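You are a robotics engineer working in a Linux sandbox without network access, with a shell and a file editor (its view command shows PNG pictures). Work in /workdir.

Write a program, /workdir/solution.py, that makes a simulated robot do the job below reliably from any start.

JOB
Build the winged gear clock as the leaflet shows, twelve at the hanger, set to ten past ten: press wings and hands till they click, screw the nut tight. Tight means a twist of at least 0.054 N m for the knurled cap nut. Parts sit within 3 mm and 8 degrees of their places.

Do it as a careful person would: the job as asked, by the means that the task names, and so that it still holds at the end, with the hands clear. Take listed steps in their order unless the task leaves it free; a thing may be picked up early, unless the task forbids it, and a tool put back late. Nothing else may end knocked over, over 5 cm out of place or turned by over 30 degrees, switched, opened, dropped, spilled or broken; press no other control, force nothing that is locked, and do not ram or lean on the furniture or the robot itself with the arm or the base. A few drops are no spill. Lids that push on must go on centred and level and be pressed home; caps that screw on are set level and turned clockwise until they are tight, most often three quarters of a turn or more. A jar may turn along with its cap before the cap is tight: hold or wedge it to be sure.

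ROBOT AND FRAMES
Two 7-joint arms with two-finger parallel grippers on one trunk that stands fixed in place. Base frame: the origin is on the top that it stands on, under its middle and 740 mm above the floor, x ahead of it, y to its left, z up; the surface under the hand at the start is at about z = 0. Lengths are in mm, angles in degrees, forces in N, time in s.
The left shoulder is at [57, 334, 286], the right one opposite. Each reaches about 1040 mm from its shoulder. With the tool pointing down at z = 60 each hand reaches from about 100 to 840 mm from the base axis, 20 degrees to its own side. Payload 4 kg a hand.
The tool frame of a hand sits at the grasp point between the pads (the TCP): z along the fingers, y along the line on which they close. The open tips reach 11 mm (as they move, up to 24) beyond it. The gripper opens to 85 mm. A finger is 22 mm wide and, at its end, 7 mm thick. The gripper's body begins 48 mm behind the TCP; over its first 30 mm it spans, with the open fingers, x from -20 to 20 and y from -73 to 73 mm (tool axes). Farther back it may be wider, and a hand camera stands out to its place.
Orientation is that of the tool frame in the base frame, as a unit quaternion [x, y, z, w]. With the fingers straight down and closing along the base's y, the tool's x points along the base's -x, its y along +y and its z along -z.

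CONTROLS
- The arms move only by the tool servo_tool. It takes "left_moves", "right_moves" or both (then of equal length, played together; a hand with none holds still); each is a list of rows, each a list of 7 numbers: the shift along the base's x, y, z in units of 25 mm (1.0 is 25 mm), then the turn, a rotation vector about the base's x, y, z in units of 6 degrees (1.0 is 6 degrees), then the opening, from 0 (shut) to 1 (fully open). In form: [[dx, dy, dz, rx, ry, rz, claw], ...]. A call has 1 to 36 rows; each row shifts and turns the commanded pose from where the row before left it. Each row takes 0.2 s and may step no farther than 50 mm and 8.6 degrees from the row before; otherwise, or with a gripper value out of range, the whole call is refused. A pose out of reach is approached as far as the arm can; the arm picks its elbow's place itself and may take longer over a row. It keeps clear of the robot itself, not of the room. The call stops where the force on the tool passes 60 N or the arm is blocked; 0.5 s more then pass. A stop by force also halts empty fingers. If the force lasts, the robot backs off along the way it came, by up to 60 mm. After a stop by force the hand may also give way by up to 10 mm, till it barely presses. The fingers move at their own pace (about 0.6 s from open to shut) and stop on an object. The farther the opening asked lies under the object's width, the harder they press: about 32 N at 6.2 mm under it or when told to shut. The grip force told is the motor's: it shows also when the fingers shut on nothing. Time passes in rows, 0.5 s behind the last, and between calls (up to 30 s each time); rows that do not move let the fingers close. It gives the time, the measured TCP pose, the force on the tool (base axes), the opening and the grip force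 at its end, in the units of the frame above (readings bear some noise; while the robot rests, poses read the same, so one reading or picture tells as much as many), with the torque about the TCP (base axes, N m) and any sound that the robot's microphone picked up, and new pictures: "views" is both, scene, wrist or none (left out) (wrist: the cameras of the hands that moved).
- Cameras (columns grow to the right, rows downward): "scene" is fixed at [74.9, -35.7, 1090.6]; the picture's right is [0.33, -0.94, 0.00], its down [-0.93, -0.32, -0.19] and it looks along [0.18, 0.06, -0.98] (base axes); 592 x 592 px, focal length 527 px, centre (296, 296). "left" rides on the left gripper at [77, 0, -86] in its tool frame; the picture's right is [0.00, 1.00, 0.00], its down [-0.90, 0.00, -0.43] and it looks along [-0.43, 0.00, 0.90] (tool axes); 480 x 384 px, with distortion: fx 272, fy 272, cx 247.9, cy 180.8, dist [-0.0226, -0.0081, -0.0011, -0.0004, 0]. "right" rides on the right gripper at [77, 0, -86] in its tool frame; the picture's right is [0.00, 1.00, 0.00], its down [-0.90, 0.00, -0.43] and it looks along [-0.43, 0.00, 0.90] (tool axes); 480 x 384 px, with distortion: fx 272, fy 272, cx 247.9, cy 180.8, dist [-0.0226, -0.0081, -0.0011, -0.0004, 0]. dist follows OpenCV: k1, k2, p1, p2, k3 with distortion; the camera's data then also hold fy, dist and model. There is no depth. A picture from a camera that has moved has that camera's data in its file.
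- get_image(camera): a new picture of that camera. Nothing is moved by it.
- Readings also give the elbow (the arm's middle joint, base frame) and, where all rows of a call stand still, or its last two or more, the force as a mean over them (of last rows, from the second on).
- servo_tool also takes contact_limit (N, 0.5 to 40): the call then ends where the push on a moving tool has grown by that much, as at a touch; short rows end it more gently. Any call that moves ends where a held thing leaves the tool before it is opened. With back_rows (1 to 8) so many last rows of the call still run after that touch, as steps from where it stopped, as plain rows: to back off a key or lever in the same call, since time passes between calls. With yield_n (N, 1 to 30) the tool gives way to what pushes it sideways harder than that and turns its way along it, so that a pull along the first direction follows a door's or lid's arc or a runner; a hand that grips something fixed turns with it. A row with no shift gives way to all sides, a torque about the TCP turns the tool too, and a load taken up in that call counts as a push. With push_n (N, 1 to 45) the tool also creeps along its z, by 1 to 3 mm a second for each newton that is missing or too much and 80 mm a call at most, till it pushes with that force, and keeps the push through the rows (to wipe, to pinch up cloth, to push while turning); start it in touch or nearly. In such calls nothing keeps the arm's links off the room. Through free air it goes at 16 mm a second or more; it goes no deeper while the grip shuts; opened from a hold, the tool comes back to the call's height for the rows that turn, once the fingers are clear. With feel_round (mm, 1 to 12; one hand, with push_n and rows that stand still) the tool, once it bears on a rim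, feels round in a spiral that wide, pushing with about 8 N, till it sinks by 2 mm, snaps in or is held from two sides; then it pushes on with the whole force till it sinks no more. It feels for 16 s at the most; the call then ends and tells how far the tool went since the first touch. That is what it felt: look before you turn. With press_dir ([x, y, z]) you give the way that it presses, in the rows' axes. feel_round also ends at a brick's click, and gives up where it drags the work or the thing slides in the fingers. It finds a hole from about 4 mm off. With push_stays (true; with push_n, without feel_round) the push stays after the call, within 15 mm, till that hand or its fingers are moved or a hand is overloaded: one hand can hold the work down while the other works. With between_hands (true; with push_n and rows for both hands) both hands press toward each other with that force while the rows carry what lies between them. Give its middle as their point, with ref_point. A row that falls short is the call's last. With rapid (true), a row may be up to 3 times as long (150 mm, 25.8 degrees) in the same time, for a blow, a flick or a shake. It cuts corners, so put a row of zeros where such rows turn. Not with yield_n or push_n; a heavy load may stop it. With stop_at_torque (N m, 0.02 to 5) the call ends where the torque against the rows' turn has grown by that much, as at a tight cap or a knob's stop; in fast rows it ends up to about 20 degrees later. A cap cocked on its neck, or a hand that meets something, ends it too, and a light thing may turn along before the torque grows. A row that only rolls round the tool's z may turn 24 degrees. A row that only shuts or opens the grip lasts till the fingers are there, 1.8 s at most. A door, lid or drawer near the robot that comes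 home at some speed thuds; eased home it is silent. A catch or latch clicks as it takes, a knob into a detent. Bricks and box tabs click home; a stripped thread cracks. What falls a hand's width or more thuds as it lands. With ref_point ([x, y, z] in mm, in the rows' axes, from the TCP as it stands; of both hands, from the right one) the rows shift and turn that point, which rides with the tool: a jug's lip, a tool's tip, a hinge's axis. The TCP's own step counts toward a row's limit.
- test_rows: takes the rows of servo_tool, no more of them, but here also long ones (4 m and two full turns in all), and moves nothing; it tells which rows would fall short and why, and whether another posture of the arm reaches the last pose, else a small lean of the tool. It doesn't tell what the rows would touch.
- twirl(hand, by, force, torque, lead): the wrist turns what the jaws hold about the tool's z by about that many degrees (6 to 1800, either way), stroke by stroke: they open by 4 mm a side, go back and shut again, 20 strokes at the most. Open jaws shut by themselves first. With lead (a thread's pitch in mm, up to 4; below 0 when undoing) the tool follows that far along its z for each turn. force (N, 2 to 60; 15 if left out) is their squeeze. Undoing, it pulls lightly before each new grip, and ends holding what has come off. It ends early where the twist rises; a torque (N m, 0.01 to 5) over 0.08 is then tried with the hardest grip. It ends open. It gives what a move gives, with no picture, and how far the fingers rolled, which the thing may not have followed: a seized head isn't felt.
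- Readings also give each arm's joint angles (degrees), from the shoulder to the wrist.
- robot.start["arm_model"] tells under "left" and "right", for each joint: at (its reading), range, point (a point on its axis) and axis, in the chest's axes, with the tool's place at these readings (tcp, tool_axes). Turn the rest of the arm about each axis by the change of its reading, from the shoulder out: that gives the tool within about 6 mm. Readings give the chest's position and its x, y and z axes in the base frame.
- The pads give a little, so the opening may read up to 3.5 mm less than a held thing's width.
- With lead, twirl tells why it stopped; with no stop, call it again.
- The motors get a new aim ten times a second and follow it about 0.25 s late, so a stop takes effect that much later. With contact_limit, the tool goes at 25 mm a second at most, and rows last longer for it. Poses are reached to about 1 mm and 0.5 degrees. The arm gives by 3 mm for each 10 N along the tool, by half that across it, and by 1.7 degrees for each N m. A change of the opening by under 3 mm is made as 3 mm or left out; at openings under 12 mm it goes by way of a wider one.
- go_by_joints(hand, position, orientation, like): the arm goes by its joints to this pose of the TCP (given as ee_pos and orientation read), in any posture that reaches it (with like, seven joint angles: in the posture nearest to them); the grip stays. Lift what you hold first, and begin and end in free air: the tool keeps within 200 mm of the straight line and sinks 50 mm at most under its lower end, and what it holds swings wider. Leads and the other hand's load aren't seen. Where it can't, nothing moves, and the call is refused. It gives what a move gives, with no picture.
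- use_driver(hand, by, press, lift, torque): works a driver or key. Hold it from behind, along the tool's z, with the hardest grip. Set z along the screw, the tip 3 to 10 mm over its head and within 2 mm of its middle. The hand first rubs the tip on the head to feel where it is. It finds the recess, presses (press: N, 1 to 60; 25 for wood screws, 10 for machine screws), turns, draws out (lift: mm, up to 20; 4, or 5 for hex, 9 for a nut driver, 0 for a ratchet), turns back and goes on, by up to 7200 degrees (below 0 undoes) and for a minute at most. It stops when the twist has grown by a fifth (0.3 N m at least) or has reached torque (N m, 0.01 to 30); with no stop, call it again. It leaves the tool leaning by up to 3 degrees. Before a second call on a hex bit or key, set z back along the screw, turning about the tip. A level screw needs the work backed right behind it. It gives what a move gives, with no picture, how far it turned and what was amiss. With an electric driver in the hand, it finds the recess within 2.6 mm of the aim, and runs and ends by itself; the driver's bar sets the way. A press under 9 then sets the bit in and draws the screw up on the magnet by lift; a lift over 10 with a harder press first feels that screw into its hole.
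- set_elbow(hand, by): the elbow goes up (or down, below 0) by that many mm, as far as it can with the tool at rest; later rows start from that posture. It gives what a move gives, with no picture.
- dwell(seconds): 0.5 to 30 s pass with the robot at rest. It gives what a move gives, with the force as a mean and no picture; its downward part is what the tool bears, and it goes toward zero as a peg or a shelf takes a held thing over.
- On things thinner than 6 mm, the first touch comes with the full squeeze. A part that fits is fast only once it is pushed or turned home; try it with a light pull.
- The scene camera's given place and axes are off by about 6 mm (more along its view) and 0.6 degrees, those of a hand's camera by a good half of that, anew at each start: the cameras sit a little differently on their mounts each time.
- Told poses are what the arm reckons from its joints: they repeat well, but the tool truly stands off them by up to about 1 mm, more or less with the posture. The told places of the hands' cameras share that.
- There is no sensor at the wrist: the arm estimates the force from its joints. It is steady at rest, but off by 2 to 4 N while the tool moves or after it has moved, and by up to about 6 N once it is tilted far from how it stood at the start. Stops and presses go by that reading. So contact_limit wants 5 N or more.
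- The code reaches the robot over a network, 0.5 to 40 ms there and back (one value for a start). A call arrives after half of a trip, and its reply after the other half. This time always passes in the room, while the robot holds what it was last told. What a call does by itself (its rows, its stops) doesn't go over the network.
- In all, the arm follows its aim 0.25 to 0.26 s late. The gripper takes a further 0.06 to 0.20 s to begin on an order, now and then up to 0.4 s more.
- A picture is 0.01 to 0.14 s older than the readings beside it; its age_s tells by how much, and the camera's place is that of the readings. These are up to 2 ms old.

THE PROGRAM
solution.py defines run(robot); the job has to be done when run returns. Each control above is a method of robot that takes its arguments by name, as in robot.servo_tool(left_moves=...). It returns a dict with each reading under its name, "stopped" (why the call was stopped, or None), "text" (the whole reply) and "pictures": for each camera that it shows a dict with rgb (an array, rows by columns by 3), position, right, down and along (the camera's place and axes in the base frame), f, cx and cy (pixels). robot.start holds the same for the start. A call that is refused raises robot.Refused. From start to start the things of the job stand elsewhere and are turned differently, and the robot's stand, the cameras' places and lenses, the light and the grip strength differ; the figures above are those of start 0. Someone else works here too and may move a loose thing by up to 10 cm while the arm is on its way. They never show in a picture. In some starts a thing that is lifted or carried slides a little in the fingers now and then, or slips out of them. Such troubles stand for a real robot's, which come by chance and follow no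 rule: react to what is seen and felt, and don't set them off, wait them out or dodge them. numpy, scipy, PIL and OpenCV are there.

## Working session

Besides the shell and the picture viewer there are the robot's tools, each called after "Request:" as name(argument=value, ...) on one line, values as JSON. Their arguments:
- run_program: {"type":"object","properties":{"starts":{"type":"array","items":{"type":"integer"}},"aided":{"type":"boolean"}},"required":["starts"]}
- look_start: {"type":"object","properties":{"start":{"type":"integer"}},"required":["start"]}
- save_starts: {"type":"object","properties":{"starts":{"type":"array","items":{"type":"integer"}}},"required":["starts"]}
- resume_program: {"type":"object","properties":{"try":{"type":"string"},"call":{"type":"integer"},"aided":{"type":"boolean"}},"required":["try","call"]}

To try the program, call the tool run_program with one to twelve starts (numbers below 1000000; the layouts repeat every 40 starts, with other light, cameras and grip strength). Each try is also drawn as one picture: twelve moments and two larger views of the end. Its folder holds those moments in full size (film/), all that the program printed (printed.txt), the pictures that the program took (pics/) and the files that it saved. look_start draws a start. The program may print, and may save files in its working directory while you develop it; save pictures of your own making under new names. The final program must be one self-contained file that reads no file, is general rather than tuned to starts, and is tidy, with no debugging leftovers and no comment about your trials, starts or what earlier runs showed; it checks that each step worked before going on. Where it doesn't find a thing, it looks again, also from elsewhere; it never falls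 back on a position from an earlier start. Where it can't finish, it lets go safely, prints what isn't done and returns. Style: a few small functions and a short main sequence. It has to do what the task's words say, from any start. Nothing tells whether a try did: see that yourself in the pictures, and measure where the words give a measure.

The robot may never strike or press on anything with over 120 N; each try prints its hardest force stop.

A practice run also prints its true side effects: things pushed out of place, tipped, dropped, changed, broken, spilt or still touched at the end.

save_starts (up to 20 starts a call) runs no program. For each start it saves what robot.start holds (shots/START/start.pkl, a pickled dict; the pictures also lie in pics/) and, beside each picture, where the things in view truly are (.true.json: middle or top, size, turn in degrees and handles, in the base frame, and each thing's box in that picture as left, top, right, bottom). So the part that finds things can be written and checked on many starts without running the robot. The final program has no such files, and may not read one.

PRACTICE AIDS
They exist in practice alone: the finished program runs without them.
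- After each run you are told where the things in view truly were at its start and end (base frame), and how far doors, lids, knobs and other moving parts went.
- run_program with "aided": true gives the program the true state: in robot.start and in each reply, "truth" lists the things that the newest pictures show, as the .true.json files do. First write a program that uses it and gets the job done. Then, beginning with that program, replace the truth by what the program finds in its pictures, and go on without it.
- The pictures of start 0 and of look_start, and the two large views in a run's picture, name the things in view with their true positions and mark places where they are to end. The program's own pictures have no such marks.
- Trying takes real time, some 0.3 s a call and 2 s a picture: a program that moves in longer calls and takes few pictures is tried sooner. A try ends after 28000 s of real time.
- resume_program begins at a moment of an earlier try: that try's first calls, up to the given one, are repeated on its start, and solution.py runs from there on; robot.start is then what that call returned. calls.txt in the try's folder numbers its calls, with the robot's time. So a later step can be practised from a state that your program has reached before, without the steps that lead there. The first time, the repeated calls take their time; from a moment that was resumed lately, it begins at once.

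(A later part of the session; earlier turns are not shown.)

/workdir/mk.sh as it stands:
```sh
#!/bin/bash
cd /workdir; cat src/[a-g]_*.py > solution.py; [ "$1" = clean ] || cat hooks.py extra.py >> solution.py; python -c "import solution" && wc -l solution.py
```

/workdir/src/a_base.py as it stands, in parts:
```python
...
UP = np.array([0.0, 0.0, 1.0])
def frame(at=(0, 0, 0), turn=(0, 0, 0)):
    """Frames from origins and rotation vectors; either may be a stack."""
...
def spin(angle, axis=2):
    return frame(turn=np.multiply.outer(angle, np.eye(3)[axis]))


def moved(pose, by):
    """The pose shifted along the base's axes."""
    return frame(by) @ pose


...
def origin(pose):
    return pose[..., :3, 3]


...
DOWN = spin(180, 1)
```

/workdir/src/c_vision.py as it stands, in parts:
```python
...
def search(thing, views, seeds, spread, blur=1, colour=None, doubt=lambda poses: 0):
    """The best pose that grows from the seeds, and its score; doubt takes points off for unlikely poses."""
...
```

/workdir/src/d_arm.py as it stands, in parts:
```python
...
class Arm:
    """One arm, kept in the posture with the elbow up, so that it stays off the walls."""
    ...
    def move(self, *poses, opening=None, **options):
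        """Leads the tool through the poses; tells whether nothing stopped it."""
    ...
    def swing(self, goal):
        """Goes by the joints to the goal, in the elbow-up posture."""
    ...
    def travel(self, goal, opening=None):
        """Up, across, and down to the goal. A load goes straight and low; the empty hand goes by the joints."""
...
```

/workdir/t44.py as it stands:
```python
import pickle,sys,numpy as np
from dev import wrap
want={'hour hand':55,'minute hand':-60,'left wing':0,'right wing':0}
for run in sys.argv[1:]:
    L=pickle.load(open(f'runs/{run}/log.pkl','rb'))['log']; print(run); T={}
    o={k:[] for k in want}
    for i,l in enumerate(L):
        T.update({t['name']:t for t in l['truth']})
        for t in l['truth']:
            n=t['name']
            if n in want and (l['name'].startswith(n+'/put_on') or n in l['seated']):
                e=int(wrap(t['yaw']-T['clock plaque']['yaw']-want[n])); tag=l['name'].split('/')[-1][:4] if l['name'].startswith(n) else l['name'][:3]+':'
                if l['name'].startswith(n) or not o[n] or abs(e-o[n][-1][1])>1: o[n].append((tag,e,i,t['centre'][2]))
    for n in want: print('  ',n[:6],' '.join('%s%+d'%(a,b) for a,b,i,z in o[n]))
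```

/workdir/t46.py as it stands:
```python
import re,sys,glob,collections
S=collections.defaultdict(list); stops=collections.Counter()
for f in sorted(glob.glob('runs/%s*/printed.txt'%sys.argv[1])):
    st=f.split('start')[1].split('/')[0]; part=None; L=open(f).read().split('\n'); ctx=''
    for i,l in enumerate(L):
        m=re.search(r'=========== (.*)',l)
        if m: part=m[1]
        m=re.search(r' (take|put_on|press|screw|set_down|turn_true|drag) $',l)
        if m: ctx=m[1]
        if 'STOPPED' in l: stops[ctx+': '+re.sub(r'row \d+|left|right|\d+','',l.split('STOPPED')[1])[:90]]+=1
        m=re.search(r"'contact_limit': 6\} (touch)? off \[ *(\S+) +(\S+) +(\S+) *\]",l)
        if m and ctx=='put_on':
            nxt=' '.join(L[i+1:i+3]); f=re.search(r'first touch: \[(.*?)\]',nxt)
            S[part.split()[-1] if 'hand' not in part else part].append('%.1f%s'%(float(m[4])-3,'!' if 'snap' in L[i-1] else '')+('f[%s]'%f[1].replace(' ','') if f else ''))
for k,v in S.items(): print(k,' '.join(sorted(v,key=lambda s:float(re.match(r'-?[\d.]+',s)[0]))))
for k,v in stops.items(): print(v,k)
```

```bash
cd /workdir; python t44.py 016_start3 016_start10 016_start27 016_start37 016_start19 016_start24 016_start20; for s in 3 10 27 37; do echo == $s; sed -n '/=========== hour hand/,/=========== cap nut/p' runs/016_start$s/printed.txt | grep -v "confirm\|recognise\|plan #\|travel" | cut -c1-190; done
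```

```text
016_start3
   hour h line+0 line+1 insp-2 insp-2
   minute line+0 line+1 insp+10 insp+10
   left w line-1 line-1 insp-1 insp-1 pres-1 insp-2 insp-2
   right  line-1 line+1 insp+3 insp+3 pres+3 insp+3 insp+3
016_start10
   hour h line+0 line+1 insp-12 insp-12
   minute line-1 line+1 insp+0 insp+0
   left w line-1 line+0 insp+5 insp+5 insp+5 insp+5 insp+5 insp+5 insp+0 insp+0 pres+0 insp-1 insp-1
   right  line+3 line+1 insp-1 insp-1 pres-1 insp-1 insp-1
016_start27
   hour h line-1 line+1 insp+15 insp+15
   minute line+1 line-1 insp+0 insp+0
   left w line-2 line+0 insp-1 insp-1 pres-1 insp+0 insp+0
   right  line+2 line+1 insp-1 insp-1 pres-1 insp-1 insp-1
016_start37
   hour h line+1 line+1 insp-13 insp-13
   minute line+11 line+0 insp+0 insp+0
   left w line+3 line+0 insp+0 insp+0 pres+0 insp-1 insp-1
   right  line+1 line+0 insp+0 insp+0 pres+0 insp+0 insp+0
016_start19
   hour h line+1 line+0 insp+0 insp+0
   minute line-1 line+0 insp+8 insp+8
   left w line+1 line+0 insp-1 insp-1 pres-1 insp-1 insp-1
   right  line+2 line+0 insp+7 insp+7 insp+7 insp+7 insp+7 insp+7 insp+1 insp+1 pres+1 insp+1 insp+1
016_start24
   hour h line+0 line+0 insp+0 insp+0
   minute line-1 line+0 insp-8 insp-8
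   left w line-2 line-2 insp-2 insp-2
   right  line+3 line+2 insp+4 insp+4 pres+4 insp+4 insp+4
016_start20
   hour h line+7 line-1 insp-1 insp-1
   minute line-11 line-2 insp-2 insp-2
   left w line-1 line+0 insp+3 insp+3 pres+3 insp+2 insp+2
   right  line+1 line-7 insp-7 insp-7
== 3
 502   965  install =========== hour hand
 502   965   take 
 516   989    move #100 {'contact_limit': 8}  off [-0.7 -0.3  0.7] F [0.9 0.2 1.8]
 517   990    move #100 shut 17.6
 518   991   put_on 
 522   998     fit_held #101 0.29 hub [ 0.6  0.1 23.5] turned [ 0.1  5.5 -0. ] w 17.6 | on seat [-0.9 -0.4 40.6] 0.0 err [0.7 0.2 3.4] t6/1 y0
 522   998     see_plaque #101 0.37 [ 275.8 -235.6    0.2] -99.7  err [1.6 0.9] 0
 523   999     move #101 {'contact_limit': 8}  off [-1.4 -0.2  0.5] F [ 1.3 -0.3  1.8]
 524  1000     move #101 {'contact_limit': 8}  off [-1.4  0.4  0.3] F [ 0.7 -0.4  1. ]
 525  1000     fit_held #102 0.30 hub [ 0.8  0.3 23.6] turned [-0.1  4.3 -0.3] w 17.6 | on seat [-1.  -0.7 31.2] 0.7 err [0.5 1.  3. ] t1/6 y0
 525  1000     see_plaque #102 0.35 [ 275.7 -235.8    0.1] -99.8  err [1.6 0.7] 0
 526  1001     move #102 {'contact_limit': 8}  off [-1.6 -0.6  1. ] F [0.4 0.3 0.1]
 527  1002     move #102 {'contact_limit': 8}  off [-1.5 -0.4  0.9] F [ 0.5  0.1 -0.4]
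 528  1004    HEARD snap
 528  1004    move #102 {'contact_limit': 6} touch off [-0.8 -0.   3.9] F [ 2.6 -0.5  0.4]
 538  1016    see_plaque #104 0.38 [ 275.6 -235.9    0.2] -99.9  err [1.4 0.5] 0
 538  1016    misfit #104 hour hand 0.29 [0.2 0.3 0.4] tilt 3.2 yaw -2.5 err [ 1.3 -0.5  1.6] t3/0 y-0
 538  1016  install =========== minute hand
 538  1016   take 
 551  1045    drag 
 559  1062     move #106 shut 0.0
 560  1063     move #106 {'contact_limit': 6}  off [-0.6 -0.9 -0.6] F [0.3 0.9 1.6]
 561  1065     move #106 {'contact_limit': 15}  off [-1.1 -0.2  0.1] F [ 0.9 -0.1  2.7]
minute hand: there was no way to take it
 564  1068   take 
 582  1108    move #109 {'contact_limit': 8}  off [-0.6  0.3  0. ] F [ 1.1 -0.4 -0.9]
 583  1108    move #109 shut 14.8
 584  1109   set_down 
 588  1119    move #109 {'contact_limit': 6} touch off [-1.2  1.   5.5] F [ 0.3 -0.9 -1.6]
 592  1123   take 
 615  1170    move #114 {'contact_limit': 8}  off [-0.7 -0.3  0.6] F [ 0.7 -0.7  0.1]
 616  1171    move #114 shut 14.8
 617  1172   put_on 
 621  1178     fit_held #115 0.33 hub [ 0.5 -1.7 23.7] turned [ 0.3 -1.5  0.8] w 14.8 | on seat [-1.2  0.6 32.6] -0.8 err [ 1.7 -1.   0.2] t2/0 y-1
 621  1178     see_plaque #115 0.36 [ 275.2 -236.3    0.2] -99.9  err [1.1 0.2] 0
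 622  1180     move #115 {'contact_limit': 8}  off [-0.5  0.3  0.4] F [-0.7 -0.7 -0.9]
 623  1180     move #115 {'contact_limit': 8}  off [-0.9  0.4 -0.2] F [-0.8  0.  -0.8]
 624  1180     fit_held #116 0.30 hub [ 1.  -1.7 23.8] turned [ 0.3 -0.8  0.9] w 14.8 | on seat [ 0.8 -0.2 22.8] 0.1 err [ 1.5 -1.   0.3] t1/1 y-1
 624  1180     see_plaque #116 0.36 [ 275.  -236.3    0. ] -99.8  err [0.9 0.2] 0
 625  1182     move #116 {'contact_limit': 8}  off [-0.9  0.3  0.7] F [-0.4  0.5 -0.5]
 626  1182     move #116 {'contact_limit': 8}  off [-0.8 -0.1  0.6] F [-0.1  0.6 -0.9]
 627  1184    move #116 {'contact_limit': 6} touch off [-0.6  0.5 19.7] F [ 0.6 -0.4 -1. ]
 628  1187    HEARD snap
 628  1187    move #116 FEEL ['the left tool went since the first touch: [1.4, -0.2, -16.6]', 'stopped in row 6 (left hand): it sank and bears again, or is held from two sides; the comm'] w 
 638  1200    see_plaque #118 0.34 [ 274.8 -236.4   -0. ] -99.8  err [0.7 0.1] 0
 638  1200    misfit #118 minute hand 0.24 [-0.   1.   0.5] tilt 2.5 yaw 9.7 err [ 1.  -0.7  0.9] t3/0 y-0
 638  1200  install =========== cap nut
== 10
 572  1085  install =========== hour hand
 572  1085   take 
 586  1107    move #117 {'contact_limit': 8}  off [-0.7  0.9  0.5] F [-0.5  0.   0.9]
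 587  1108    move #117 shut 17.6
 588  1108   put_on 
 591  1114     fit_held #118 0.32 hub [ 0.4 -0.2 24.6] turned [0.6 2.  1.4] w 17.6 | on seat [-0.3  0.8 40.7] -1.5 err [ 0.   1.2 -0.5] t2/1 y-1
 591  1114     see_plaque #118 0.35 [ 302.2 -185.9   -0. ] 13.2  err [-0.8  1.9] 0
 592  1115     move #118 {'contact_limit': 8}  off [-1.1  0.   0.6] F [-0.9 -0.1 -0.2]
 593  1116     move #118 {'contact_limit': 8}  off [-1.   0.   0.1] F [-0.8  1.  -0.6]
 594  1116     fit_held #119 0.30 hub [ 0.3 -0.2 24.5] turned [0.5 1.1 1.4] w 17.6 | on seat [-0.3  0.8 31.2] 0.0 err [0.2 1.  0.2] t1/2 y-1
 594  1116     see_plaque #119 0.34 [ 302.  -185.8    0.1] 13.2  err [-1.   1.9] 0
 595  1117     move #119 {'contact_limit': 8}  off [-0.8  0.1 -0.3] F [-1.3  2.1  0. ]
 596  1118     move #119 {'contact_limit': 8}  off [-0.8  0.  -0.2] F [-1.2  2.1  0. ]
 597  1120    HEARD snap
 597  1120    move #119 {'contact_limit': 6} touch off [-1.1  0.7  3.2] F [-0.9  0.8 -7. ]
 607  1138    see_plaque #121 0.38 [ 300.8 -184.9    0.1] 13.3  err [-1.3  0.9] 0
 607  1138    misfit #121 hour hand 0.30 [-0.4 -0.1  0.7] tilt 6.5 yaw -12.4 err [-0.5  0.4 -0.2] t6/0 y-0
 607  1138  install =========== minute hand
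 607  1138   take 
 621  1159    move #124 {'contact_limit': 8}  off [-1.5 -0.1  0. ] F [-0.1  1.6 -1.9]
 622  1160    move #124 shut 14.7
 623  1161   put_on 
 626  1166     fit_held #125 0.35 hub [ 1.6 -1.9 24.3] turned [-0.3 -0.9  1.9] w 14.7 | on seat [-2.8  0.2 31.5] -1.9 err [-0.8  0.8 -1.1] t1/0 y-1
 626  1166     see_plaque #125 0.38 [ 300.7 -185.     0.1] 13.4  err [-1.4  0.7] 0
 627  1167     move #125 {'contact_limit': 8}  off [-0.7 -0.3 -0.2] F [-1.1  1.6 -1.1]
 628  1168     move #125 {'contact_limit': 8}  off [-2.  -0.3 -0.2] F [-1.4  0.8 -0.2]
 629  1168     fit_held #126 0.33 hub [-1.1 -1.7 22.4] turned [-0.  -0.8  1.5] w 14.7 | on seat [-0.9 -4.4 24.7] 0.3 err [-2.8 -1.   0.7] t0/1 y-0
 629  1168     see_plaque #126 0.39 [ 300.6 -184.9    0.2] 13.4  err [-1.5  0.9] 0
 630  1169     move #126 {'contact_limit': 8}  off [-1.2 -0.5 -0.1] F [ 0.5  1.9 -1.9]
 631  1170     move #126 {'contact_limit': 8}  off [-1.1 -0.7 -0.3] F [-0.2  0.9 -2. ]
 632  1171    move #126 {'contact_limit': 6} touch off [-1.1 -1.  15.2] F [-0.5 -1.1 -2.2]
 633  1178    move #126 FEEL ['the right tool went since the first touch: [0.2, -1.6, -0.1]', 'stopped in row 6 (right hand): it sank and bears again, or is held from two sides; the com'] w 
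 634  1180    HEARD snap
 634  1180    move #126 {'push_n': 16, 'press_dir': [0, 0, -1]}  off [ 0.2 -0.3 -1.5] F [-3.8 -2.4 15.6]
 644  1192    see_plaque #128 0.38 [ 301.5 -185.8    0.1] 13.4  err [-1.6  1. ] 0
 644  1192    misfit #128 minute hand 0.23 [ 0.4 -0.   0.4] tilt 3.1 yaw 0.0 err [-1.1  1.3  1.2] t3/0 y0
 644  1192  install =========== cap nut
== 27
 580  1113  install =========== hour hand
 580  1113   take 
 597  1142    move #116 {'contact_limit': 8}  off [-0.5  0.1  0. ] F [ 0.3 -1.1  1.9]
 598  1143    move #116 shut 17.7
 599  1143   put_on 
 603  1150     fit_held #117 0.32 hub [ 1.1 -0.9 23.8] turned [-0.1 -0.6  0.7] w 17.7 | on seat [ 2.5 -0.9 39.3] -0.8 err [-0.8  0.5 -0.4] t0/1 y0
 603  1150     see_plaque #117 0.36 [ 252.9 -234.5   -0.1] 76.4  err [-0.8  0.6] 0
 604  1151     move #117 {'contact_limit': 8}  off [-1.1  1.3 -0.6] F [ 0.1  0.5 -0.6]
 605  1152     move #117 {'contact_limit': 8}  off [-0.8  1.1 -0.2] F [-0.6 -0.8  0.4]
 606  1152     fit_held #118 0.33 hub [ 1.  -0.7 23.7] turned [ 0.2 -0.4  0.8] w 17.7 | on seat [ 1.3 -0.1 30.8] -0.1 err [-0.8  0.3 -0.3] t1/1 y-1
 606  1152     see_plaque #118 0.36 [ 253.  -234.8   -0. ] 76.4  err [-0.7  0.3] 0
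 607  1153     move #118 {'contact_limit': 8}  off [-1.   0.7 -1. ] F [-0.3 -0.9 -1.1]
 608  1154     move #118 {'contact_limit': 8}  off [-0.7  0.9 -0.7] F [ 0.4 -0.6 -1.4]
 609  1156    move #118 {'contact_limit': 6} touch off [-0.7  0.6  5.1] F [ 0.  -2.1 -1.8]
 610  1158    HEARD snap
 610  1158    move #118 {'push_n': 16, 'press_dir': [0, 0, -1]}  off [-0.2  0.9 -4.2] F [ 2.5 -4.3 16.1]
 620  1170    see_plaque #120 0.39 [ 252.8 -234.    -0. ] 76.3  err [-1.   1.1] 0
 620  1170    misfit #120 hour hand 0.30 [ 0.1 -0.5  1.4] tilt 2.6 yaw 15.1 err [-0.3  0.8  0.6] t3/0 y0
 620  1170  install =========== minute hand
 620  1170   take 
 634  1196    move #123 {'contact_limit': 8}  off [ 0.4  0.  -0.2] F [-0.3 -0.8  0.7]
 635  1197    move #123 shut 14.8
 636  1198   put_on 
 639  1202     fit_held #124 0.47 hub [-0.4 -1.1 23.9] turned [-0.5  4.1 -1.3] w 14.8 | on seat [ 0.3  0.8 33.7] 1.7 err [-1.5  0.8 -0.8] t4/0 y1
 639  1202     see_plaque #124 0.34 [ 252.5 -234.1    0.1] 76.3  err [-1.2  1.1] 0
 640  1204     move #124 {'contact_limit': 8}  off [ 0.4 -0.4  0.7] F [-1.7  1.  -1. ]
 641  1204     move #124 {'contact_limit': 8}  off [0.5 0.1 0.8] F [-0.3  0.9  0. ]
 642  1204     fit_held #125 0.46 hub [-0.2 -1.  24. ] turned [-0.4  4.2 -1.4] w 14.8 | on seat [ 0.5 -0.2 23.6] 0.6 err [-1.4  1.1 -0.3] t0/4 y2
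 642  1204     see_plaque #125 0.32 [ 252.4 -233.9    0. ] 76.3  err [-1.3  1.3] 0
 643  1206     move #125 {'contact_limit': 8}  off [ 0.8 -0.2  0.5] F [-0.2  0.9 -0.1]
 644  1206     move #125 {'contact_limit': 8}  off [ 0.8 -0.2  0.5] F [-0.2  0.9 -0.1]
 645  1208    HEARD snap
 645  1208    move #125 {'contact_limit': 6} touch off [ 0.1 -0.1  3.3] F [ 0.4  1.7 -0.7]
 655  1220    see_plaque #127 0.39 [ 252.7 -234.    -0.1] 76.3  err [-1.1  1.1] 0
 655  1220    misfit #127 minute hand 0.24 [-0.  -1.2 -0. ] tilt 3.4 yaw 0.0 err [-0.5 -0.8 -0.7] t3/0 y0
 655  1220  install =========== cap nut
== 37
 629  1231  install =========== hour hand
 629  1231   hunt hour hand near [237.1 130.5  13. ]
 673  1323   take 
 695  1370    move #140 {'contact_limit': 8}  off [-0.1  0.9 -0.6] F [-0.3  0.8 -1. ]
 696  1370    move #140 shut 17.1
 697  1371   set_down 
 700  1378    move #140 {'contact_limit': 6} touch off [-0.6  0.4  6.3] F [-1.6  1.1 -0.7]
 704  1381   take 
 730  1437    move #145 {'contact_limit': 8}  off [-0.7 -0.5  0.4] F [ 0.3  0.4 -0.7]
 731  1438    move #145 shut 17.7
 732  1439   put_on 
 736  1445     fit_held #146 0.32 hub [ 1.1 -0.2 23.7] turned [-0.2  2.4 -0. ] w 17.7 | on seat [ 0.6  1.2 38.8] 0.3 err [ 0.6 -0.3 -1.1] t3/0 y-0
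 736  1445     see_plaque #146 0.39 [242.5 137.3   0.1] 151.1  err [ 1.2 -1.6] 0
 737  1446     move #146 {'contact_limit': 8}  off [0.  0.  0.7] F [-1.1  1.1 -1.9]
 738  1447     move #146 {'contact_limit': 8}  off [-1.1 -0.9 -0.7] F [ 0.6  0.6 -0.3]
 739  1447     fit_held #147 0.33 hub [ 0.9 -0.2 23.8] turned [-0.3  3.7 -0.1] w 17.7 | on seat [ 1.2  0.3 30.2] 0.2 err [ 0.7 -0.  -0.3] t1/3 y-1
 739  1447     see_plaque #147 0.40 [242.6 137.3   0.2] 151.0  err [ 1.2 -1.6] 0
 740  1448     move #147 {'contact_limit': 8}  off [ 0.1 -0.2  0.1] F [-0.2  0.7 -0.8]
 741  1448     move #147 {'contact_limit': 8}  off [-0.1 -0.5 -0.2] F [-0.3  0.7 -0.8]
 742  1451    move #147 {'contact_limit': 6} touch off [-0.8  0.5  2.5] F [-0.1  0.4  2.4]
 743  1453    HEARD snap
 743  1453    move #147 {'push_n': 16, 'press_dir': [0, 0, -1]}  off [-0.5  0.7 -1.9] F [-2.3 -2.2 16.1]
 753  1470    see_plaque #149 0.38 [242.7 137.   -0. ] 150.9  err [ 1.3 -1.9] -0
 753  1470    misfit #149 hour hand 0.26 [ 0.1 -0.4 -0.2] tilt 2.4 yaw -14.7 err [ 1.1 -2.  -0.9] t2/0 y-2
 753  1470  install =========== minute hand
 753  1470   take 
 767  1491    move #152 {'contact_limit': 8}  off [-0.7 -0.1 -0.9] F [ 0.1  1.3 -0.7]
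 768  1492    move #152 shut 14.9
 769  1492   put_on 
 773  1498     fit_held #153 0.33 hub [-0.9 -1.2 22.5] turned [  0.2  -1.8 -10.3] w 13.9 | on seat [-0.9 -0.8 33.2] 10.5 err [ 2.5 -1.7 -1.6] t2/1 y-1
 773  1498     see_plaque #153 0.38 [242.8 136.9   0.1] 150.8  err [ 1.4 -1.9] -0
 774  1499     move #153 {'contact_limit': 8}  off [ 0.4  0.9 -0.6] F [ 0.   0.  -2.5]
 775  1500     move #153 {'contact_limit': 8}  off [ 0.   0.6 -0.3] F [0.7 0.6 0. ]
 776  1500     fit_held #154 0.32 hub [-0.5 -0.7 22.7] turned [  0.1  -1.3 -10.6] w 13.9 | on seat [ 1.2  0.2 22.5] 0.4 err [ 1.2 -1.5 -1.1] t1/1 y0
 776  1500     see_plaque #154 0.39 [242.5 137.1  -0. ] 150.9  err [ 1.1 -1.8] -0
 777  1501     move #154 {'contact_limit': 8}  off [-0.3 -0.3 -0.5] F [-0.6 -0.3 -1. ]
 778  1502     move #154 {'contact_limit': 8}  off [-0.1 -0.1 -0.4] F [-0.8 -0.2 -2.5]
 779  1504    move #154 {'contact_limit': 6} touch off [0.3 0.2 8.9] F [ 0.7 -0.1 -1.9]
 780  1511    move #154 FEEL ['the right tool went since the first touch: [1.8, -6.2, 0.1]', 'stopped in row 6 (right hand): it sank and bears again, or is held from two sides; the com'] w 1
 781  1513    HEARD snap
 781  1513    move #154 {'push_n': 16, 'press_dir': [0, 0, -1]}  off [-0.2  0.5 -1.2] F [-1.8 -3.5 15.5]
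 791  1531    see_plaque #156 0.34 [244.5 132.1  -0. ] 150.8  err [ 1.1 -1.8] -0
 791  1531    misfit #156 minute hand 0.23 [ 0.5 -0.6  1.4] tilt 5.9 yaw 2.1 err [ 1.4 -2.1 -0.8] t6/0 y2
 791  1531  install =========== cap nut
```

```bash
cd /workdir; cat src/c_vision.py
```

```text
# ---------------------------------------------------------------- seeing

RANDOM = np.random.default_rng(0)
FLAT, FREE = np.array([1, 1, 0, 0, 0, 1]), np.ones(6)


def finger_drop(opening):
    """How far the finger tips reach beyond the tool's point."""
    return np.sqrt(57 ** 2 - (opening / 2 - 6) ** 2) - 32.9


def gripper_boxes(opening, shut):
    """The gripper as boxes (low corner, high corner) in the tool's frame, as it goes from one opening to the other."""
    inner, y, z = shut / 2, opening / 2, finger_drop(shut)
    finger = np.array([[(-11, inner, z - 9), (11, y + 7, z)], [(-11, inner, z - 41), (11, y + 12.5, z - 9)],
                       [(-17, inner, z - 55), (17, y + 34, z - 39)], [(-20, inner, -60), (20, max(y + 34, 60), z - 55)]])
    return np.vstack([finger, np.sort(finger * [1, -1, 1], 1), [[(-22, -73, -78), (22, 73, -48)]]])


def ramp(values, low, high):
    return np.clip((values - low) / (high - low), 0, 1)


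def colour_maps(rgb):
    """For each of the parts' colours, how much every pixel's neighbourhood has of it."""
    red, green, blue = cv2.split(cv2.GaussianBlur(np.log(rgb + np.float32(4)), (0, 0), 0.7))
    warm, leafy, light = red - blue, green - (red + blue) / 2, (red + green + blue) / 3
    shade = cv2.morphologyEx(light, cv2.MORPH_CLOSE, np.ones((55, 55))) - light
    neutral = ramp(np.abs(leafy), 0.16, 0.1)
    maps = {"green": ramp(leafy - 0.3 * warm, 0.18, 0.3), "red": ramp(0.25 * warm - leafy, 0.08, 0.15),
            "gold": ramp(leafy + 0.2 * warm, 0.14, 0.24) * ramp(leafy, 0.05, 0.12) * ramp(warm, 0.15, 0.35),
            "dark": neutral * ramp(warm, 0.45, 0.25) * ramp(shade, 0.2, 0.5),
            "grey": neutral * ramp(warm, 0.35, 0.2) * ramp(shade, 0.9, 0.6)}
    return {name: cv2.dilate(share, np.ones((5, 5))) for name, share in maps.items()}


def edge_fields(rgb):
    """The direction of the edges (as cosine and sine of its double), at three degrees of blur."""
    light = cv2.GaussianBlur(np.sqrt(rgb + np.float32(12)), (0, 0), 0.6)
    light += 1.5 * cv2.GaussianBlur(light - light.mean(2, keepdims=True), (0, 0), 0.6)
    across, down = cv2.Scharr(light, -1, 1, 0) / 32, cv2.Scharr(light, -1, 0, 1) / 32
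    field = np.dstack([(down ** 2 - across ** 2).sum(2), -2 * (across * down).sum(2)])
    field /= (cv2.dilate(length(field), np.ones((3, 3))) + 0.1)[..., None]
    return field, cv2.GaussianBlur(field, (0, 0), 1.3) * 1.6, cv2.GaussianBlur(field, (0, 0), 3.5) * 3.5


class View:
    """A picture of a hand's camera, without its distortion."""

    def __init__(self, picture, arm):
        self.arm, self.tool = arm, arm.pose
        self.told = frame(picture["position"])
        self.told[:3, :3] = np.transpose([picture["right"], picture["down"], picture["along"]])
        self.lens = np.array([[picture["f"], 0, picture["cx"] - 0.5], [0, picture["fy"], picture["cy"] - 0.5], [0, 0, 1]])
        size = picture["rgb"].shape[1::-1]
        maps = cv2.initUndistortRectifyMap(self.lens, np.array(picture["dist"]), None, self.lens, size, cv2.CV_32FC1)
        self.rgb = cv2.remap(picture["rgb"], *maps, cv2.INTER_CUBIC, borderMode=cv2.BORDER_REPLICATE)
        self.fields, self.colours = edge_fields(self.rgb), colour_maps(self.rgb)
        self.clear = np.zeros(size[::-1], np.float32)
        self.clear[3:-3, 3:-3] = 1
        for box in gripper_boxes(arm.width, arm.width):
            self.hide(apply(self.tool, list(itertools.product(*box.T))))

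    @property
    def pose(self):
        return self.told @ self.arm.mount

    def pixels(self, points):
        rays = apply(inv(self.pose), points) @ self.lens.T
        return np.float32(rays[..., :2] / np.maximum(rays[..., 2:], 5))

    def shows(self, points):
        return cv2.remap(self.clear, self.pixels(points[None]), None, cv2.INTER_NEAREST)[0] > 0

    def hide(self, points):
        hull = cv2.convexHull(self.pixels(points)).round().astype(np.int32)
        cv2.fillConvexPoly(self.clear, hull, 0)
        cv2.polylines(self.clear, [hull], True, 0, 3)

    def without(self, things):
        """The view with those things hidden."""
        view = copy.copy(self)
        view.clear = self.clear.copy()
        for thing in things:
            for patch in thing.patches:
                view.hide(apply(thing.pose, patch))
        return view

    def spots(self, height=12):
        """Where edges run in all directions, as rows of a point at the height and a strength."""
        field = self.fields[0] * cv2.erode(self.clear, np.ones((9, 9)))[..., None]
        busy = cv2.GaussianBlur(length(field), (0, 0), 5) - length(cv2.GaussianBlur(field, (0, 0), 5))
        rows, columns = np.nonzero((busy == cv2.dilate(busy, np.ones((15, 15)))) & (busy > 0.12))
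        rays = np.c_[columns, rows, np.ones(len(rows))] @ (self.pose[:3, :3] @ inv(self.lens)).T
        return np.c_[origin(self.pose) + rays * (height - self.pose[2, 3]) / rays[:, 2:], busy[rows, columns]]

    def agreement(self, edges, poses, blur, colour):
        """For each pose (in the camera's frame): the summed match of the edges in sight, and how many those are.
        In a search by colour, edges that all run one way count less: any straight line would match them."""
        edges = np.float32(edges)
        lens = np.float32(self.lens @ poses[:, :3]).transpose(1, 0, 2)
        x, y, z = lens[..., :3] @ edges[:, :3].T + lens[..., 3:]
        dx, dy, dz = lens[..., :3] @ edges[:, 3:6].T
        x, y = x / np.maximum(z, 5), y / np.maximum(z, 5)
        dx, dy = dx - x * dz, dy - y * dz
        eye = np.float32(-origin(poses)[:, None] @ poses[:, :3, :3])[:, 0]
        one, other = (eye @ n.T > (n * edges[:, :3]).sum(1) for n in (edges[:, 6:9], edges[:, 9:12]))
        weight = ((one ^ other) + (one & other) * edges[:, 12]) * cv2.remap(self.clear, x, y, cv2.INTER_NEAREST)
        field = cv2.remap(self.fields[blur], x, y, cv2.INTER_LINEAR)
        cosine, sine = np.stack([dx * dx - dy * dy, 2 * dx * dy]) / (dx * dx + dy * dy + 1)
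        along = (field[..., 0] * cosine + field[..., 1] * sine) * weight
        if colour:
            along *= cv2.remap(self.colours[colour], x, y, cv2.INTER_NEAREST)
        one_way = np.hypot((along * cosine).sum(1), (along * sine).sum(1)) if colour else 0
        return along.sum(1) - 0.5 * one_way, weight.sum(1)


def match(edges, poses, views, blur=0, colour=None, mounts=np.eye(4)):
    """How well each pose lays the edges on those of the pictures: about 0 by chance, 1 at best."""
    local = [inv(view.pose @ mounts) @ poses for view in views]
    scores = []
    for some in np.array_split(np.arange(len(poses)), len(poses) * len(edges) // 60000 + 1):
        sums = sum(np.array(view.agreement(edges, seen[some], blur, colour)) for view, seen in zip(views, local))
        scores.append(sums[0] / (sums[1] + 0.15 * len(edges)))
    return np.concatenate(scores)


def climb(score, spread, rounds=16, count=96):
    """The numbers near zero with the best score, by a cloud of trials that follows the best of them."""
    mean, cover = np.zeros(len(spread)), np.diag(np.square(spread) + 1e-12)
    for _ in range(rounds):
        trials = mean + RANDOM.normal(size=(count, len(mean))) @ np.linalg.cholesky(cover).T
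        best = trials[np.argsort(-score(trials))[:count // 6]]
        cover = 0.5 * cover + 0.5 * (best - mean).T @ (best - mean) / len(best)
        mean = best.mean(0)
    return mean


def nudged(thing, poses, steps):
    """The poses shifted, and turned about the thing's middle, by steps in mm at its rim."""
    middle = apply(poses, [thing.middle])[..., 0, :]
    return frame(middle + steps[..., :3], steps[..., 3:] * 57 / thing.size) @ moved(poses, -middle)


def search(thing, views, seeds, spread, blur=1, colour=None, doubt=lambda poses: 0):
    """The best pose that grows from the seeds, and its score; doubt takes points off for unlikely poses."""
    def score(poses, blur=0, stride=1):
        return match(thing.edges[::stride], poses, views, blur, colour) - doubt(poses)

    poses = seeds[np.argsort(-score(seeds, blur, 3))]
    for keep, share, most in (160, 1, 2), (100, 0.8, 2), (60, 0.6, 1), (30, 0.5, 1), (12, 0.35, 0), (6, 0.25, 0):
        steps = RANDOM.normal(size=(len(poses[:keep]), 40, 6)) * spread * share
        steps[:, 0] = 0
        trials = nudged(thing, poses[:keep, None], steps)
        scores = score(trials.reshape(-1, 4, 4), min(blur, most)).reshape(-1, 40)
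        poses = trials[np.arange(len(scores)), scores.argmax(1)][np.argsort(-scores.max(1))]
    poses = np.array([nudged(thing, pose, climb(lambda steps: score(nudged(thing, pose, steps)), spread * 0.25))
                      for pose in poses[:3]])
    scores = score(poses)
    return poses[scores.argmax()], scores.max()


def strewn(low, high, count):
    """Level poses spread evenly between two corners (x, y, z, yaw)."""
    values = RANDOM.uniform(low, high, (count, 4))
    return frame(values[:, :3], values[:, 3:] * UP)


def resting_poses(part, spot, relief, scatter, overturned, count=16000):
    """Ways in which a part may lie about the spot: flat, leaning off an edge or on its side; or else upside down."""
    on_side = 0.2 * (part.kind in ("hand", "nut"))
    kind = np.where(overturned, 3, RANDOM.choice(3, count, p=(0.6 - on_side, 0.4, on_side)))
    tilt = np.choose(kind, (0, RANDOM.uniform(3, 40, count), 90, RANDOM.uniform(120, 190, count).clip(0, 180)))
    yaw, way = RANDOM.uniform(0, 360, (2, count))
    poses = spin(yaw) @ spin(tilt, 1) @ spin(np.where(kind == 2, way // 180 * 180, way))
    anchor = part.middle * np.c_[RANDOM.uniform(-0.6, 1.6, (count, 1)).clip(0).repeat(2, 1), np.ones(count)]
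    poses = moved(poses, spot + RANDOM.normal(size=(count, 3)) * scatter - apply(poses, anchor[:, None])[:, 0])
    return moved(poses, -relief.gap(apply(poses, part.corners)).min(1)[:, None] * UP)


def unrest(part, poses, relief):
    """Points off for a part that would float, sink into what it lies on, or lean."""
    corners, tilt = apply(poses, part.corners), tilt_of(poses)
    gaps = relief.gap(corners)
    floating, sunk = gaps.min(1).clip(0), -np.partition(gaps, 3, axis=1)[:, 3].clip(None, 0)
    level = (np.ptp(corners[..., 2] - gaps, axis=1) < 1) & (tilt < 45)
    leaning = np.where(tilt > 105, 1 + 5 * ramp(tilt, 123, 118), ramp(np.abs(wrap(tilt, 90)), 0, 6))
    return 0.06 * ramp(floating, 1, 8) + 0.12 * ramp(sunk, 1, 7) + (0.02 + 0.04 * level) * leaning


def calibrate(arm, plaque, views):
    """Finds how the camera sits on the hand, from the plaque as it shows from several sides."""
    def poses(steps):
        return plaque.pose @ frame(steps[..., :3] * [1, 1, 0], steps[..., :3] * [0, 0, 0.6])

    def mounts(steps):
        return frame(steps[..., 3:6] + 200 * UP, steps[..., 6:] * 0.2) @ frame(-200 * UP)

    for blur, spread in (2, 3), (1, 1.5), (0, 1):
        steps = climb(lambda steps: match(plaque.edges, poses(steps), views, blur, mounts=mounts(steps))
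                      - 0.03 * length(turn_of(arm.mount @ mounts(steps))) ** 2, [spread] * 9, 40, 144)
        plaque.pose, arm.mount = poses(steps), arm.mount @ mounts(steps)


def track_plaque(plaque, views):
    """The plaque's pose and its score, from as much of it as is in sight, where it is thought not to have moved much."""
    def doubt(poses):
        change = inv(plaque.pose) @ poses
        return 0.02 * np.log1p(poses[:, 2, 3] ** 2) + 0.01 * np.log1p((length(origin(change)) ** 2 + yaw_of(change) ** 2) / 2)

    seen = np.any([view.shows(apply(plaque.pose, plaque.edges[:, :3])) for view in views], 0)
    if seen.sum() < 30:
        return plaque.pose, 0
    steps = RANDOM.standard_cauchy((1500, 3)).clip(-6, 6)
    return search(Thing("plaque", plaque.edges[seen]), views, plaque.pose @ frame(steps * (2, 2, 0), steps * (0, 0, 2)),
                  FLAT * 1.5 + (0, 0, 1, 0, 0, 0), 1, doubt=doubt)


def find_plaque(plaque, views, low, high):
    """The plaque's pose and its score, anywhere between the two corners."""
    pose, _ = search(plaque, views, strewn((*low, 0, 0), (*high, 0, 360), 40000), FLAT * 4, 2)
    return search(plaque, views, pose @ spin(np.arange(0, 360, 3)), FLAT * 3, 2)


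def read_numerals(ring, pose, views):
    """The ring's pose, turned so that the model's strokes lie on the darkest print."""
    turned, ink, seen = pose @ spin(np.arange(0, 360, 0.5)), 0, 1
    for view in views:
        pixels = view.pixels(apply(turned, ring.points[np.abs(length(ring.points[:, :2]) - ring.band) < 7]))
        light = np.log(view.rgb.mean(2, dtype=np.float32) + 4)
        ink += cv2.remap(cv2.morphologyEx(light, cv2.MORPH_BLACKHAT, np.ones((9, 9))) * view.clear, pixels, None, 1).sum(1)
        seen += cv2.remap(view.clear, pixels, None, 1).sum(1)
    return turned[np.argmax(ink / seen)]


def is_whole(part, pose, views):
    """Whether both the hub and the rest of the part show at the pose."""
    return all(match(part.edges[some], pose[None], views, 0, part.colour)[0] > 0.1
               for some in (part.in_hub, ~part.in_hub) if some.any())


def fit_lying(part, views, spot, support, overturned=False):
    """The pose of a small part that lies about the spot, and its score. One that was handled may lie either way up."""
    fits = []
    for scatter in RANDOM.uniform(2, 14, (16000, 1)), 3:
        seeds = resting_poses(part, apply(fits[0][0], [part.middle])[0] if fits else spot, support, scatter, overturned)
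        fits.append(search(part, views, seeds, FREE * 1.5, 1, part.colour, lambda poses: unrest(part, poses, support)))
        if fits[0][1] < 0.08 and not part.handled:
            break
    if part.handled and not overturned:
        fits.append(fit_lying(part, views, spot, support, True))
    return max(fits, key=lambda fit: fit[1])


def fit_ring(ring, views, seeds):
    pose, _ = search(ring, views, seeds, FLAT * 2 + 1.5, 2)
    return search(ring, views, read_numerals(ring, pose, views)[None], FREE, 0)


def fit_held(part, grasp, view):
    """The grasp as it truly is, since a part may slide, tip or turn between the pads, and its score."""
    hub = np.r_[unit(origin(grasp)[:2]) * part.band, part.hub.height / 2]
    expected = inv(grasp) @ frame(hub)
    sight = unit(origin(expected) - origin(inv(view.tool) @ view.pose))

    def doubt(poses):
        change = inv(view.tool) @ poses @ frame(hub) - expected
        return 0.015 * np.log1p(np.c_[origin(change) / (1.5, 1, 2), change[:, :3, 2] / (0.06, 0.02, 0.07),
                                      length(change[:, :3, 0]) / 0.15] ** 2).sum(1) + 0.015 * np.abs(origin(change) @ sight)

    slips = RANDOM.standard_t(3, (6000, 6)) * (1.2, 0.5, 1.5, 0.5, 3, 1 if part.band else 6)
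    seeds = frame(origin(expected) + slips[:, :3], slips[:, 3:] * (1, 1, 0)) @ moved(expected, -origin(expected))
    pose, score = search(part, [view], view.tool @ seeds @ spin(slips[:, 5]) @ frame(-hub), FREE * 0.8, 1, doubt=doubt)
    return inv(pose) @ view.tool, score
```

```bash
cd /workdir; python t46.py 016 | cut -c1-1500; cp -r src src_old5
cat > extra.py <<'EOF'
def run(robot):
    np.set_printoptions(precision=1, suppress=True, linewidth=200)
    arms=[Arm(robot,'left'),Arm(robot,'right')]
    for arm in arms: arm.move(moved(arm.aim, (min(0, 380 - arm.aim[0, 3]), 0, 400 - arm.aim[2, 3])))
    for arm in reversed(arms): arm.swing(arm.park)
    for arm,at,yaw in (arms[0],(300,-100,150),130),(arms[0],(330,150,150),200),(arms[1],(280,-150,150),230):
        goal=frame(at)@spin(yaw)@DOWN
        arm.travel(goal); f=lambda: '(%s)'%' '.join('%.1f'%v for v in origin(arm.pose)-origin(goal))
        o=[f()]
        for i in range(8):
            goal=moved(goal,-3*UP); arm.move(goal,contact_limit=6); o.append(f())
        print('plain',*o)
        o=[]
        for i in range(3):
            arm.move(arm.aim); o.append(f())
        print('still',*o)
        goal=moved(goal,30*UP); arm.move(goal); o=[f()]
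        for i in range(8):
            off=origin(arm.pose)-origin(arm.aim)
            goal=moved(goal,-3*UP); arm.move(moved(goal,-off*(1,1,0)*(i>0)),contact_limit=6); o.append(f())
        print('corr',*o)
        o=[]
        for i in range(5):
            off=origin(arm.pose)-origin(arm.aim)
            arm.move(moved(goal,-off*(1,1,0)),contact_limit=6); o.append(f())
        print('corr still',*o)
        o=[]
        for i in range(5):
            arm.move(moved(goal,3*UP),*[moved(goal,z*UP) for z in (2,1,0)],contact_limit=6); o.append(f())
        print('bob',*o)
        arm.travel(arm.park)
EOF
./mk.sh
```

```text
gear -0.7 -0.6 -0.5 -0.4 -0.3 -0.2 -0.2 -0.2 -0.1 -0.1 -0.1 0.0 0.0 0.0 0.1 0.1 0.1 0.1 0.2 0.2 0.2 0.2 0.3 0.4 0.4 0.4 0.5 0.6 0.6 0.6 0.6 0.7 0.7 0.7 0.7 0.7 0.7 0.8 0.9 1.0 1.0 1.0 1.2 1.3 1.3 1.3 1.3 1.4 1.4 1.5 1.5 1.5 1.7 1.8 1.8 1.9 2.7 4.7 10.1f[-1.5,0.7,-11.0] 10.2f[-2.2,-0.8,-0.2]
ring -0.8 -0.7 -0.5 -0.5 -0.4 -0.3 -0.2 -0.1 0.2 0.4 1.8 2.0 3.2f[-1.5,5.7,0.4]
wing -0.4 -0.2 0.2 0.4 0.5 0.6 0.9 1.1 2.1 2.2 3.2 4.0f[-1.0,6.0,-0.4] 4.8f[-3.2,-1.2,-1.0] 4.8f[-7.5,-3.9,0.1] 5.0f[-4.4,5.7,-1.0] 5.2f[2.7,4.0,-0.7] 5.2f[-4.3,-1.0,-0.5] 5.5f[0.4,0.5,-0.6] 5.5f[-6.2,6.3,-0.4] 6.1f[3.2,3.2,-0.1] 6.4f[-1.4,0.5,-5.4] 7.2f[0.5,-2.4,-5.3] 7.9f[-2.9,-1.4,-6.6] 8.9f[3.3,0.4,-5.4]
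hour hand -0.5 -0.3! 0.2! 0.4! 0.8! 0.9! 0.9! 1.2 2.1 6.0f[-0.1,-0.2,-1.3] 6.9f[-0.3,0.1,-2.0] 25.4f[-0.3,-0.5,-6.6]
minute hand 0.3! 0.4! 1.1! 1.5! 2.4 3.4 4.8 5.9f[1.8,-6.2,0.1] 7.4f[1.8,1.2,0.1] 12.2f[0.2,-1.6,-0.1] 16.2f[-1.3,-0.3,-15.7] 16.7f[1.4,-0.2,-16.6]
nut -0.1 0.1 0.2 0.2 0.3 0.3 0.3 0.6 0.9 1.1 1.2 1.2
10 put_on:  servo_tool stopped in  ( hand): the held thing  the tool; the commanded pose is now the m
2 set_down:  servo_tool stopped in  ( hand): the held thing  the tool; the commanded pose is now the m
1 take:  servo_tool stopped in  ( hand): the held thing  the tool; the commanded pose is now the m
1548 solution.py
```

Request:
run_program(starts=[1], aided=true)

```text
start 1: the program ran to its end; ended at 130 s after 115 calls; force stops 0; side effects: none; picture: runs/017_start1/film.png
truly, at the start (base frame, mm): clock plaque middle [241.0, 62.0, 32.0], turned 32.0 degrees; numeral ring middle [210.0, 458.0, 13.0], turned -167.0 degrees; large brass gear middle [345.0, -316.0, 14.0], turned 47.0 degrees; copper gear middle [239.0, -168.0, 14.0], turned 134.0 degrees; steel gear middle [360.0, -227.0, 14.0], turned -90.0 degrees; verdigris gear middle [282.0, -310.0, 14.0], turned -128.0 degrees; small black gear middle [254.0, -258.0, 14.0], turned -121.0 degrees; hour hand middle [298.0, -199.0, 12.0], turned 180.0 degrees; minute hand middle [497.0, -168.0, 5.0], turned -98.0 degrees; left wing middle [377.0, 469.0, 14.0], turned 84.0 degrees; right wing middle [414.0, 343.0, 14.0], turned 110.0 degrees; knurled cap nut middle [478.0, -276.0, 15.0], turned 64.0 degrees; clock leaflet middle [599.0, 158.0, 133.0], turned -92.0 degrees; gear board middle [340.0, -235.0, 4.0], turned -90.0 degrees; ring board middle [284.0,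 383.0, 4.0], turned -90.0 degrees; floral paper pad middle [630.0, -325.0, 6.0], turned -88.0 degrees
truly, at the end (base frame, mm): clock plaque middle [241.0, 62.0, 32.0], turned 32.0 degrees; numeral ring middle [210.0, 458.0, 13.0], turned -167.0 degrees; large brass gear middle [345.0, -316.0, 14.0], turned 47.0 degrees; copper gear middle [239.0, -168.0, 14.0], turned 134.0 degrees; steel gear middle [360.0, -227.0, 14.0], turned -90.0 degrees; verdigris gear middle [282.0, -310.0, 14.0], turned -128.0 degrees; small black gear middle [254.0, -258.0, 14.0], turned -121.0 degrees; minute hand middle [497.0, -168.0, 5.0], turned -98.0 degrees; left wing middle [377.0, 469.0, 14.0], turned 84.0 degrees; right wing middle [414.0, 343.0, 14.0], turned 110.0 degrees; knurled cap nut middle [478.0, -276.0, 15.0], turned 64.0 degrees
2] F [ 0.4 -0.8  1.2]
   0     0  move #-1 {'contact_limit': 6}  off [0.6 0.6 0.2] F [-0.7 -1.2  0.3]
   0     0  move #-1 {'contact_limit': 6}  off [-0.2  0.2  0.7] F [-0.3 -1.7  0.6]
   0     0  move #-1 {'contact_limit': 6}  off [0.3 0.6 0.3] F [ 0.4 -1.4  0.1]
   0     0  move #-1 {'contact_limit': 6}  off [0.7 0.7 0.4] F [-0.4 -0.2  0.2]
   0     0  move #-1 {'contact_limit': 6}  off [0.2 0.3 0.5] F [ 0.3 -0.5  0.4]
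   0     0  move #-1 {'contact_limit': 6}  off [0.5 0.5 0.1] F [-0.4 -1.5  0.9]
   0     0  move #-1 {'contact_limit': 6}  off [ 0.3 -0.1  0.8] F [-0.7 -1.1  1. ]
plain (0.7 0.8 0.8) (-0.2 -0.2 0.2) (0.6 0.6 0.2) (-0.2 0.2 0.7) (0.3 0.6 0.3) (0.7 0.7 0.4) (0.2 0.3 0.5) (0.5 0.5 0.1) (0.3 -0.1 0.8)
still (0.3 -0.1 0.8) (0.3 0.0 0.8) (0.3 -0.1 0.8)
   0     0  move #-1 {'contact_limit': 6}  off [0.6 0.5 0.6] F [0.3 0.2 2.2]
   0     0  move #-1 {'contact_limit': 6}  off [0.6 0.3 0.7] F [-0.1  0.4  1.1]
   0     0  move #-1 {'contact_limit': 6}  off [ 0.3 -0.1  0.6] F [-0.5  1.1  0.3]
   0     0  move #-1 {'contact_limit': 6}  off [0.8 0.3 0.3] F [0.  0.  0.5]
   0     0  move #-1 {'contact_limit': 6}  off [ 0.7 -0.1 -0.2] F [-0.7  0.2  1.3]
   0     0  move #-1 {'contact_limit': 6}  off [ 0.6 -0.4  0.9] F [-0.9  1.   2. ]
   0     0  move #-1 {'contact_limit': 6}  off [0.7 0.  0.4] F [-0.4  1.1  1.7]
   0     0  move #-1 {'contact_limit': 6}  off [0.5 0.2 0.3] F [0.6 1.9 1.5]
corr (0.3 0.4 0.8) (0.6 0.5 0.6) (0.0 -0.2 0.7) (-0.3 -0.4 0.6) (0.5 0.4 0.3) (-0.1 -0.4 -0.2) (-0.1 -0.3 0.9) (0.1 0.4 0.4) (-0.2 0.2 0.3)
   0     0  move #-1 {'contact_limit': 6}  off [0.5 0.6 0.3] F [0.7 1.8 1.8]
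   0     0  move #-1 {'contact_limit': 6}  off [0.5 1.  0.3] F [0.5 1.9 1.5]
   0     0  move #-1 {'contact_limit': 6}  off [ 0.4 -0.2  0.5] F [0.3 3.  1.1]
   0     0  move #-1 {'contact_limit': 6}  off [0.4 0.3 0.5] F [1.1 3.  0.3]
   0     0  move #-1 {'contact_limit': 6}  off [0.4 0.8 0.4] F [1.  3.2 0.3]
corr still (0.0 0.4 0.3) (0.0 0.4 0.3) (-0.1 -1.2 0.5) (0.0 0.5 0.5) (0.0 0.5 0.4)
   0     0  move #-1 {'contact_limit': 6}  off [0.1 0.6 0.5] F [1.2 2.5 0.3]
   0     0  move #-1 {'contact_limit': 6}  off [0.2 0.6 0.5] F [ 0.6  2.4 -1.2]
   0     0  move #-1 {'contact_limit': 6}  off [0.1 0.6 0.4] F [ 0.1  1.9 -1.1]
   0     0  move #-1 {'contact_limit': 6}  off [0.2 0.7 0.1] F [-0.9  1.2 -0.7]
   0     0  move #-1 {'contact_limit': 6}  off [-0.2  0.2  0.5] F [-0.3  1.5  0.3]
bob (0.1 0.6 0.5) (0.2 0.6 0.5) (0.1 0.6 0.4) (0.2 0.7 0.1) (-0.2 0.2 0.5)
```

```bash
cd /workdir; grep "^plain\|^still\|^corr\|^bob" runs/017_start1/printed.txt
```

```text
plain (-0.2 0.0 0.0) (-0.2 -0.3 -0.7) (-0.2 -0.4 0.2) (-0.2 -0.2 -0.1) (-0.3 -0.1 -0.3) (-0.4 -0.4 0.3) (-0.4 0.1 -0.1) (-0.3 -0.4 -0.4) (0.5 -0.1 0.3)
still (0.6 0.2 0.1) (0.7 0.2 0.2) (0.7 0.2 0.2)
corr (0.3 -0.1 -0.3) (0.3 -0.4 -0.3) (-0.1 0.1 -0.5) (-0.2 0.1 0.2) (-0.2 0.4 -0.3) (0.0 -0.1 -0.1) (0.5 -0.5 0.3) (-0.3 0.0 -0.3) (-0.1 0.2 0.3)
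corr still (-0.1 0.1 0.3) (-0.1 0.1 0.4) (-0.1 0.1 0.4) (-0.1 0.1 0.4) (0.7 -0.7 0.3)
bob (0.0 -0.1 -0.5) (0.1 -0.4 0.0) (0.0 -0.2 0.2) (0.0 -0.3 0.2) (0.0 -0.3 0.3)
plain (0.1 0.2 0.3) (0.2 -0.1 0.2) (0.0 0.2 -0.3) (-0.3 0.1 0.2) (-0.3 -0.1 0.2) (-0.5 0.4 -0.1) (-0.4 0.2 -0.1) (-0.1 0.0 0.2) (-0.6 0.0 0.0)
still (-0.6 0.0 0.1) (-0.6 0.0 0.1) (-0.6 0.0 0.1)
corr (-0.6 0.2 0.6) (-0.7 0.4 0.1) (0.0 -0.4 -0.2) (0.0 -0.5 0.3) (0.4 0.6 -0.4) (-0.7 -0.4 0.3) (0.1 0.3 0.1) (0.4 0.5 -0.2) (-0.4 -0.5 -0.1)
corr still (0.2 0.4 -0.1) (0.3 -0.8 -0.4) (-0.4 0.3 -0.4) (0.2 -0.4 -0.2) (0.2 -0.3 -0.4)
bob (-0.3 0.2 0.1) (-0.9 -0.4 -0.3) (-0.2 0.2 0.4) (-1.3 0.0 -0.2) (-0.9 0.0 0.6)
plain (0.7 0.8 0.8) (-0.2 -0.2 0.2) (0.6 0.6 0.2) (-0.2 0.2 0.7) (0.3 0.6 0.3) (0.7 0.7 0.4) (0.2 0.3 0.5) (0.5 0.5 0.1) (0.3 -0.1 0.8)
still (0.3 -0.1 0.8) (0.3 0.0 0.8) (0.3 -0.1 0.8)
corr (0.3 0.4 0.8) (0.6 0.5 0.6) (0.0 -0.2 0.7) (-0.3 -0.4 0.6) (0.5 0.4 0.3) (-0.1 -0.4 -0.2) (-0.1 -0.3 0.9) (0.1 0.4 0.4) (-0.2 0.2 0.3)
corr still (0.0 0.4 0.3) (0.0 0.4 0.3) (-0.1 -1.2 0.5) (0.0 0.5 0.5) (0.0 0.5 0.4)
bob (0.1 0.6 0.5) (0.2 0.6 0.5) (0.1 0.6 0.4) (0.2 0.7 0.1) (-0.2 0.2 0.5)
```

```bash
cd /workdir; cat > t47.py <<'EOF'
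import re,glob,numpy as np
G=[]
for f in sorted(glob.glob('runs/016*/printed.txt')):
    cur=[];ctx=''
    for l in open(f):
        m=re.search(r' (take|put_on|press|screw|set_down|turn_true|drag) $',l)
        if m: ctx=m[1]; cur=[]
        m=re.search(r"'contact_limit': (\d)\} (touch)? off \[ *(\S+) +(\S+) +(\S+) *\]",l)
        if m and ctx=='put_on':
            cur.append([float(m[3]),float(m[4]),float(m[5])])
            if m[1]=='6':
                if len(cur)==5: G.append(cur)
                cur=[]
G=np.array(G); print(G.shape)
np.set_printoptions(precision=2,suppress=True)
print('rms',np.sqrt((G[...,:2]**2).sum(-1).mean(0)))
print('mean',G.mean((0,)))
for use in ([1],[1,3],[0,1,2,3],[3]):
    b=G[:,use,:2].mean(1); print(use,'resid last',np.sqrt(((G[:,4,:2]-b)**2).sum(-1).mean()))
print('resid 3 from 0,1',np.sqrt(((G[:,3,:2]-G[:,:2,:2].mean(1))**2).sum(-1).mean()))
EOF
python t47.py; grep -h "fit_held" runs/016*/printed.txt | sed 's/.*err \[\(.*\)\].*/\1/' | python -c "
import sys,numpy as np
a=np.array([[float(v) for v in l.split()] for l in sys.stdin if len(l.split())==3]); print(len(a),np.median(np.abs(a),0))"
```

```text
(133, 5, 3)
rms [0.74 0.79 0.78 0.72 0.64]
mean [[-0.04  0.02  0.07]
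 [-0.22  0.07 -0.09]
 [-0.07 -0.    0.03]
 [-0.07 -0.    0.05]
 [-0.07  0.02  5.06]]
[1] resid last 0.7122979861354597
[1, 3] resid last 0.6140736650967973
[0, 1, 2, 3] resid last 0.5779996943048857
[3] resid last 0.6252217651674467
resid 3 from 0,1 0.4365793212686539
268 [0.7 0.5 0.8]
```

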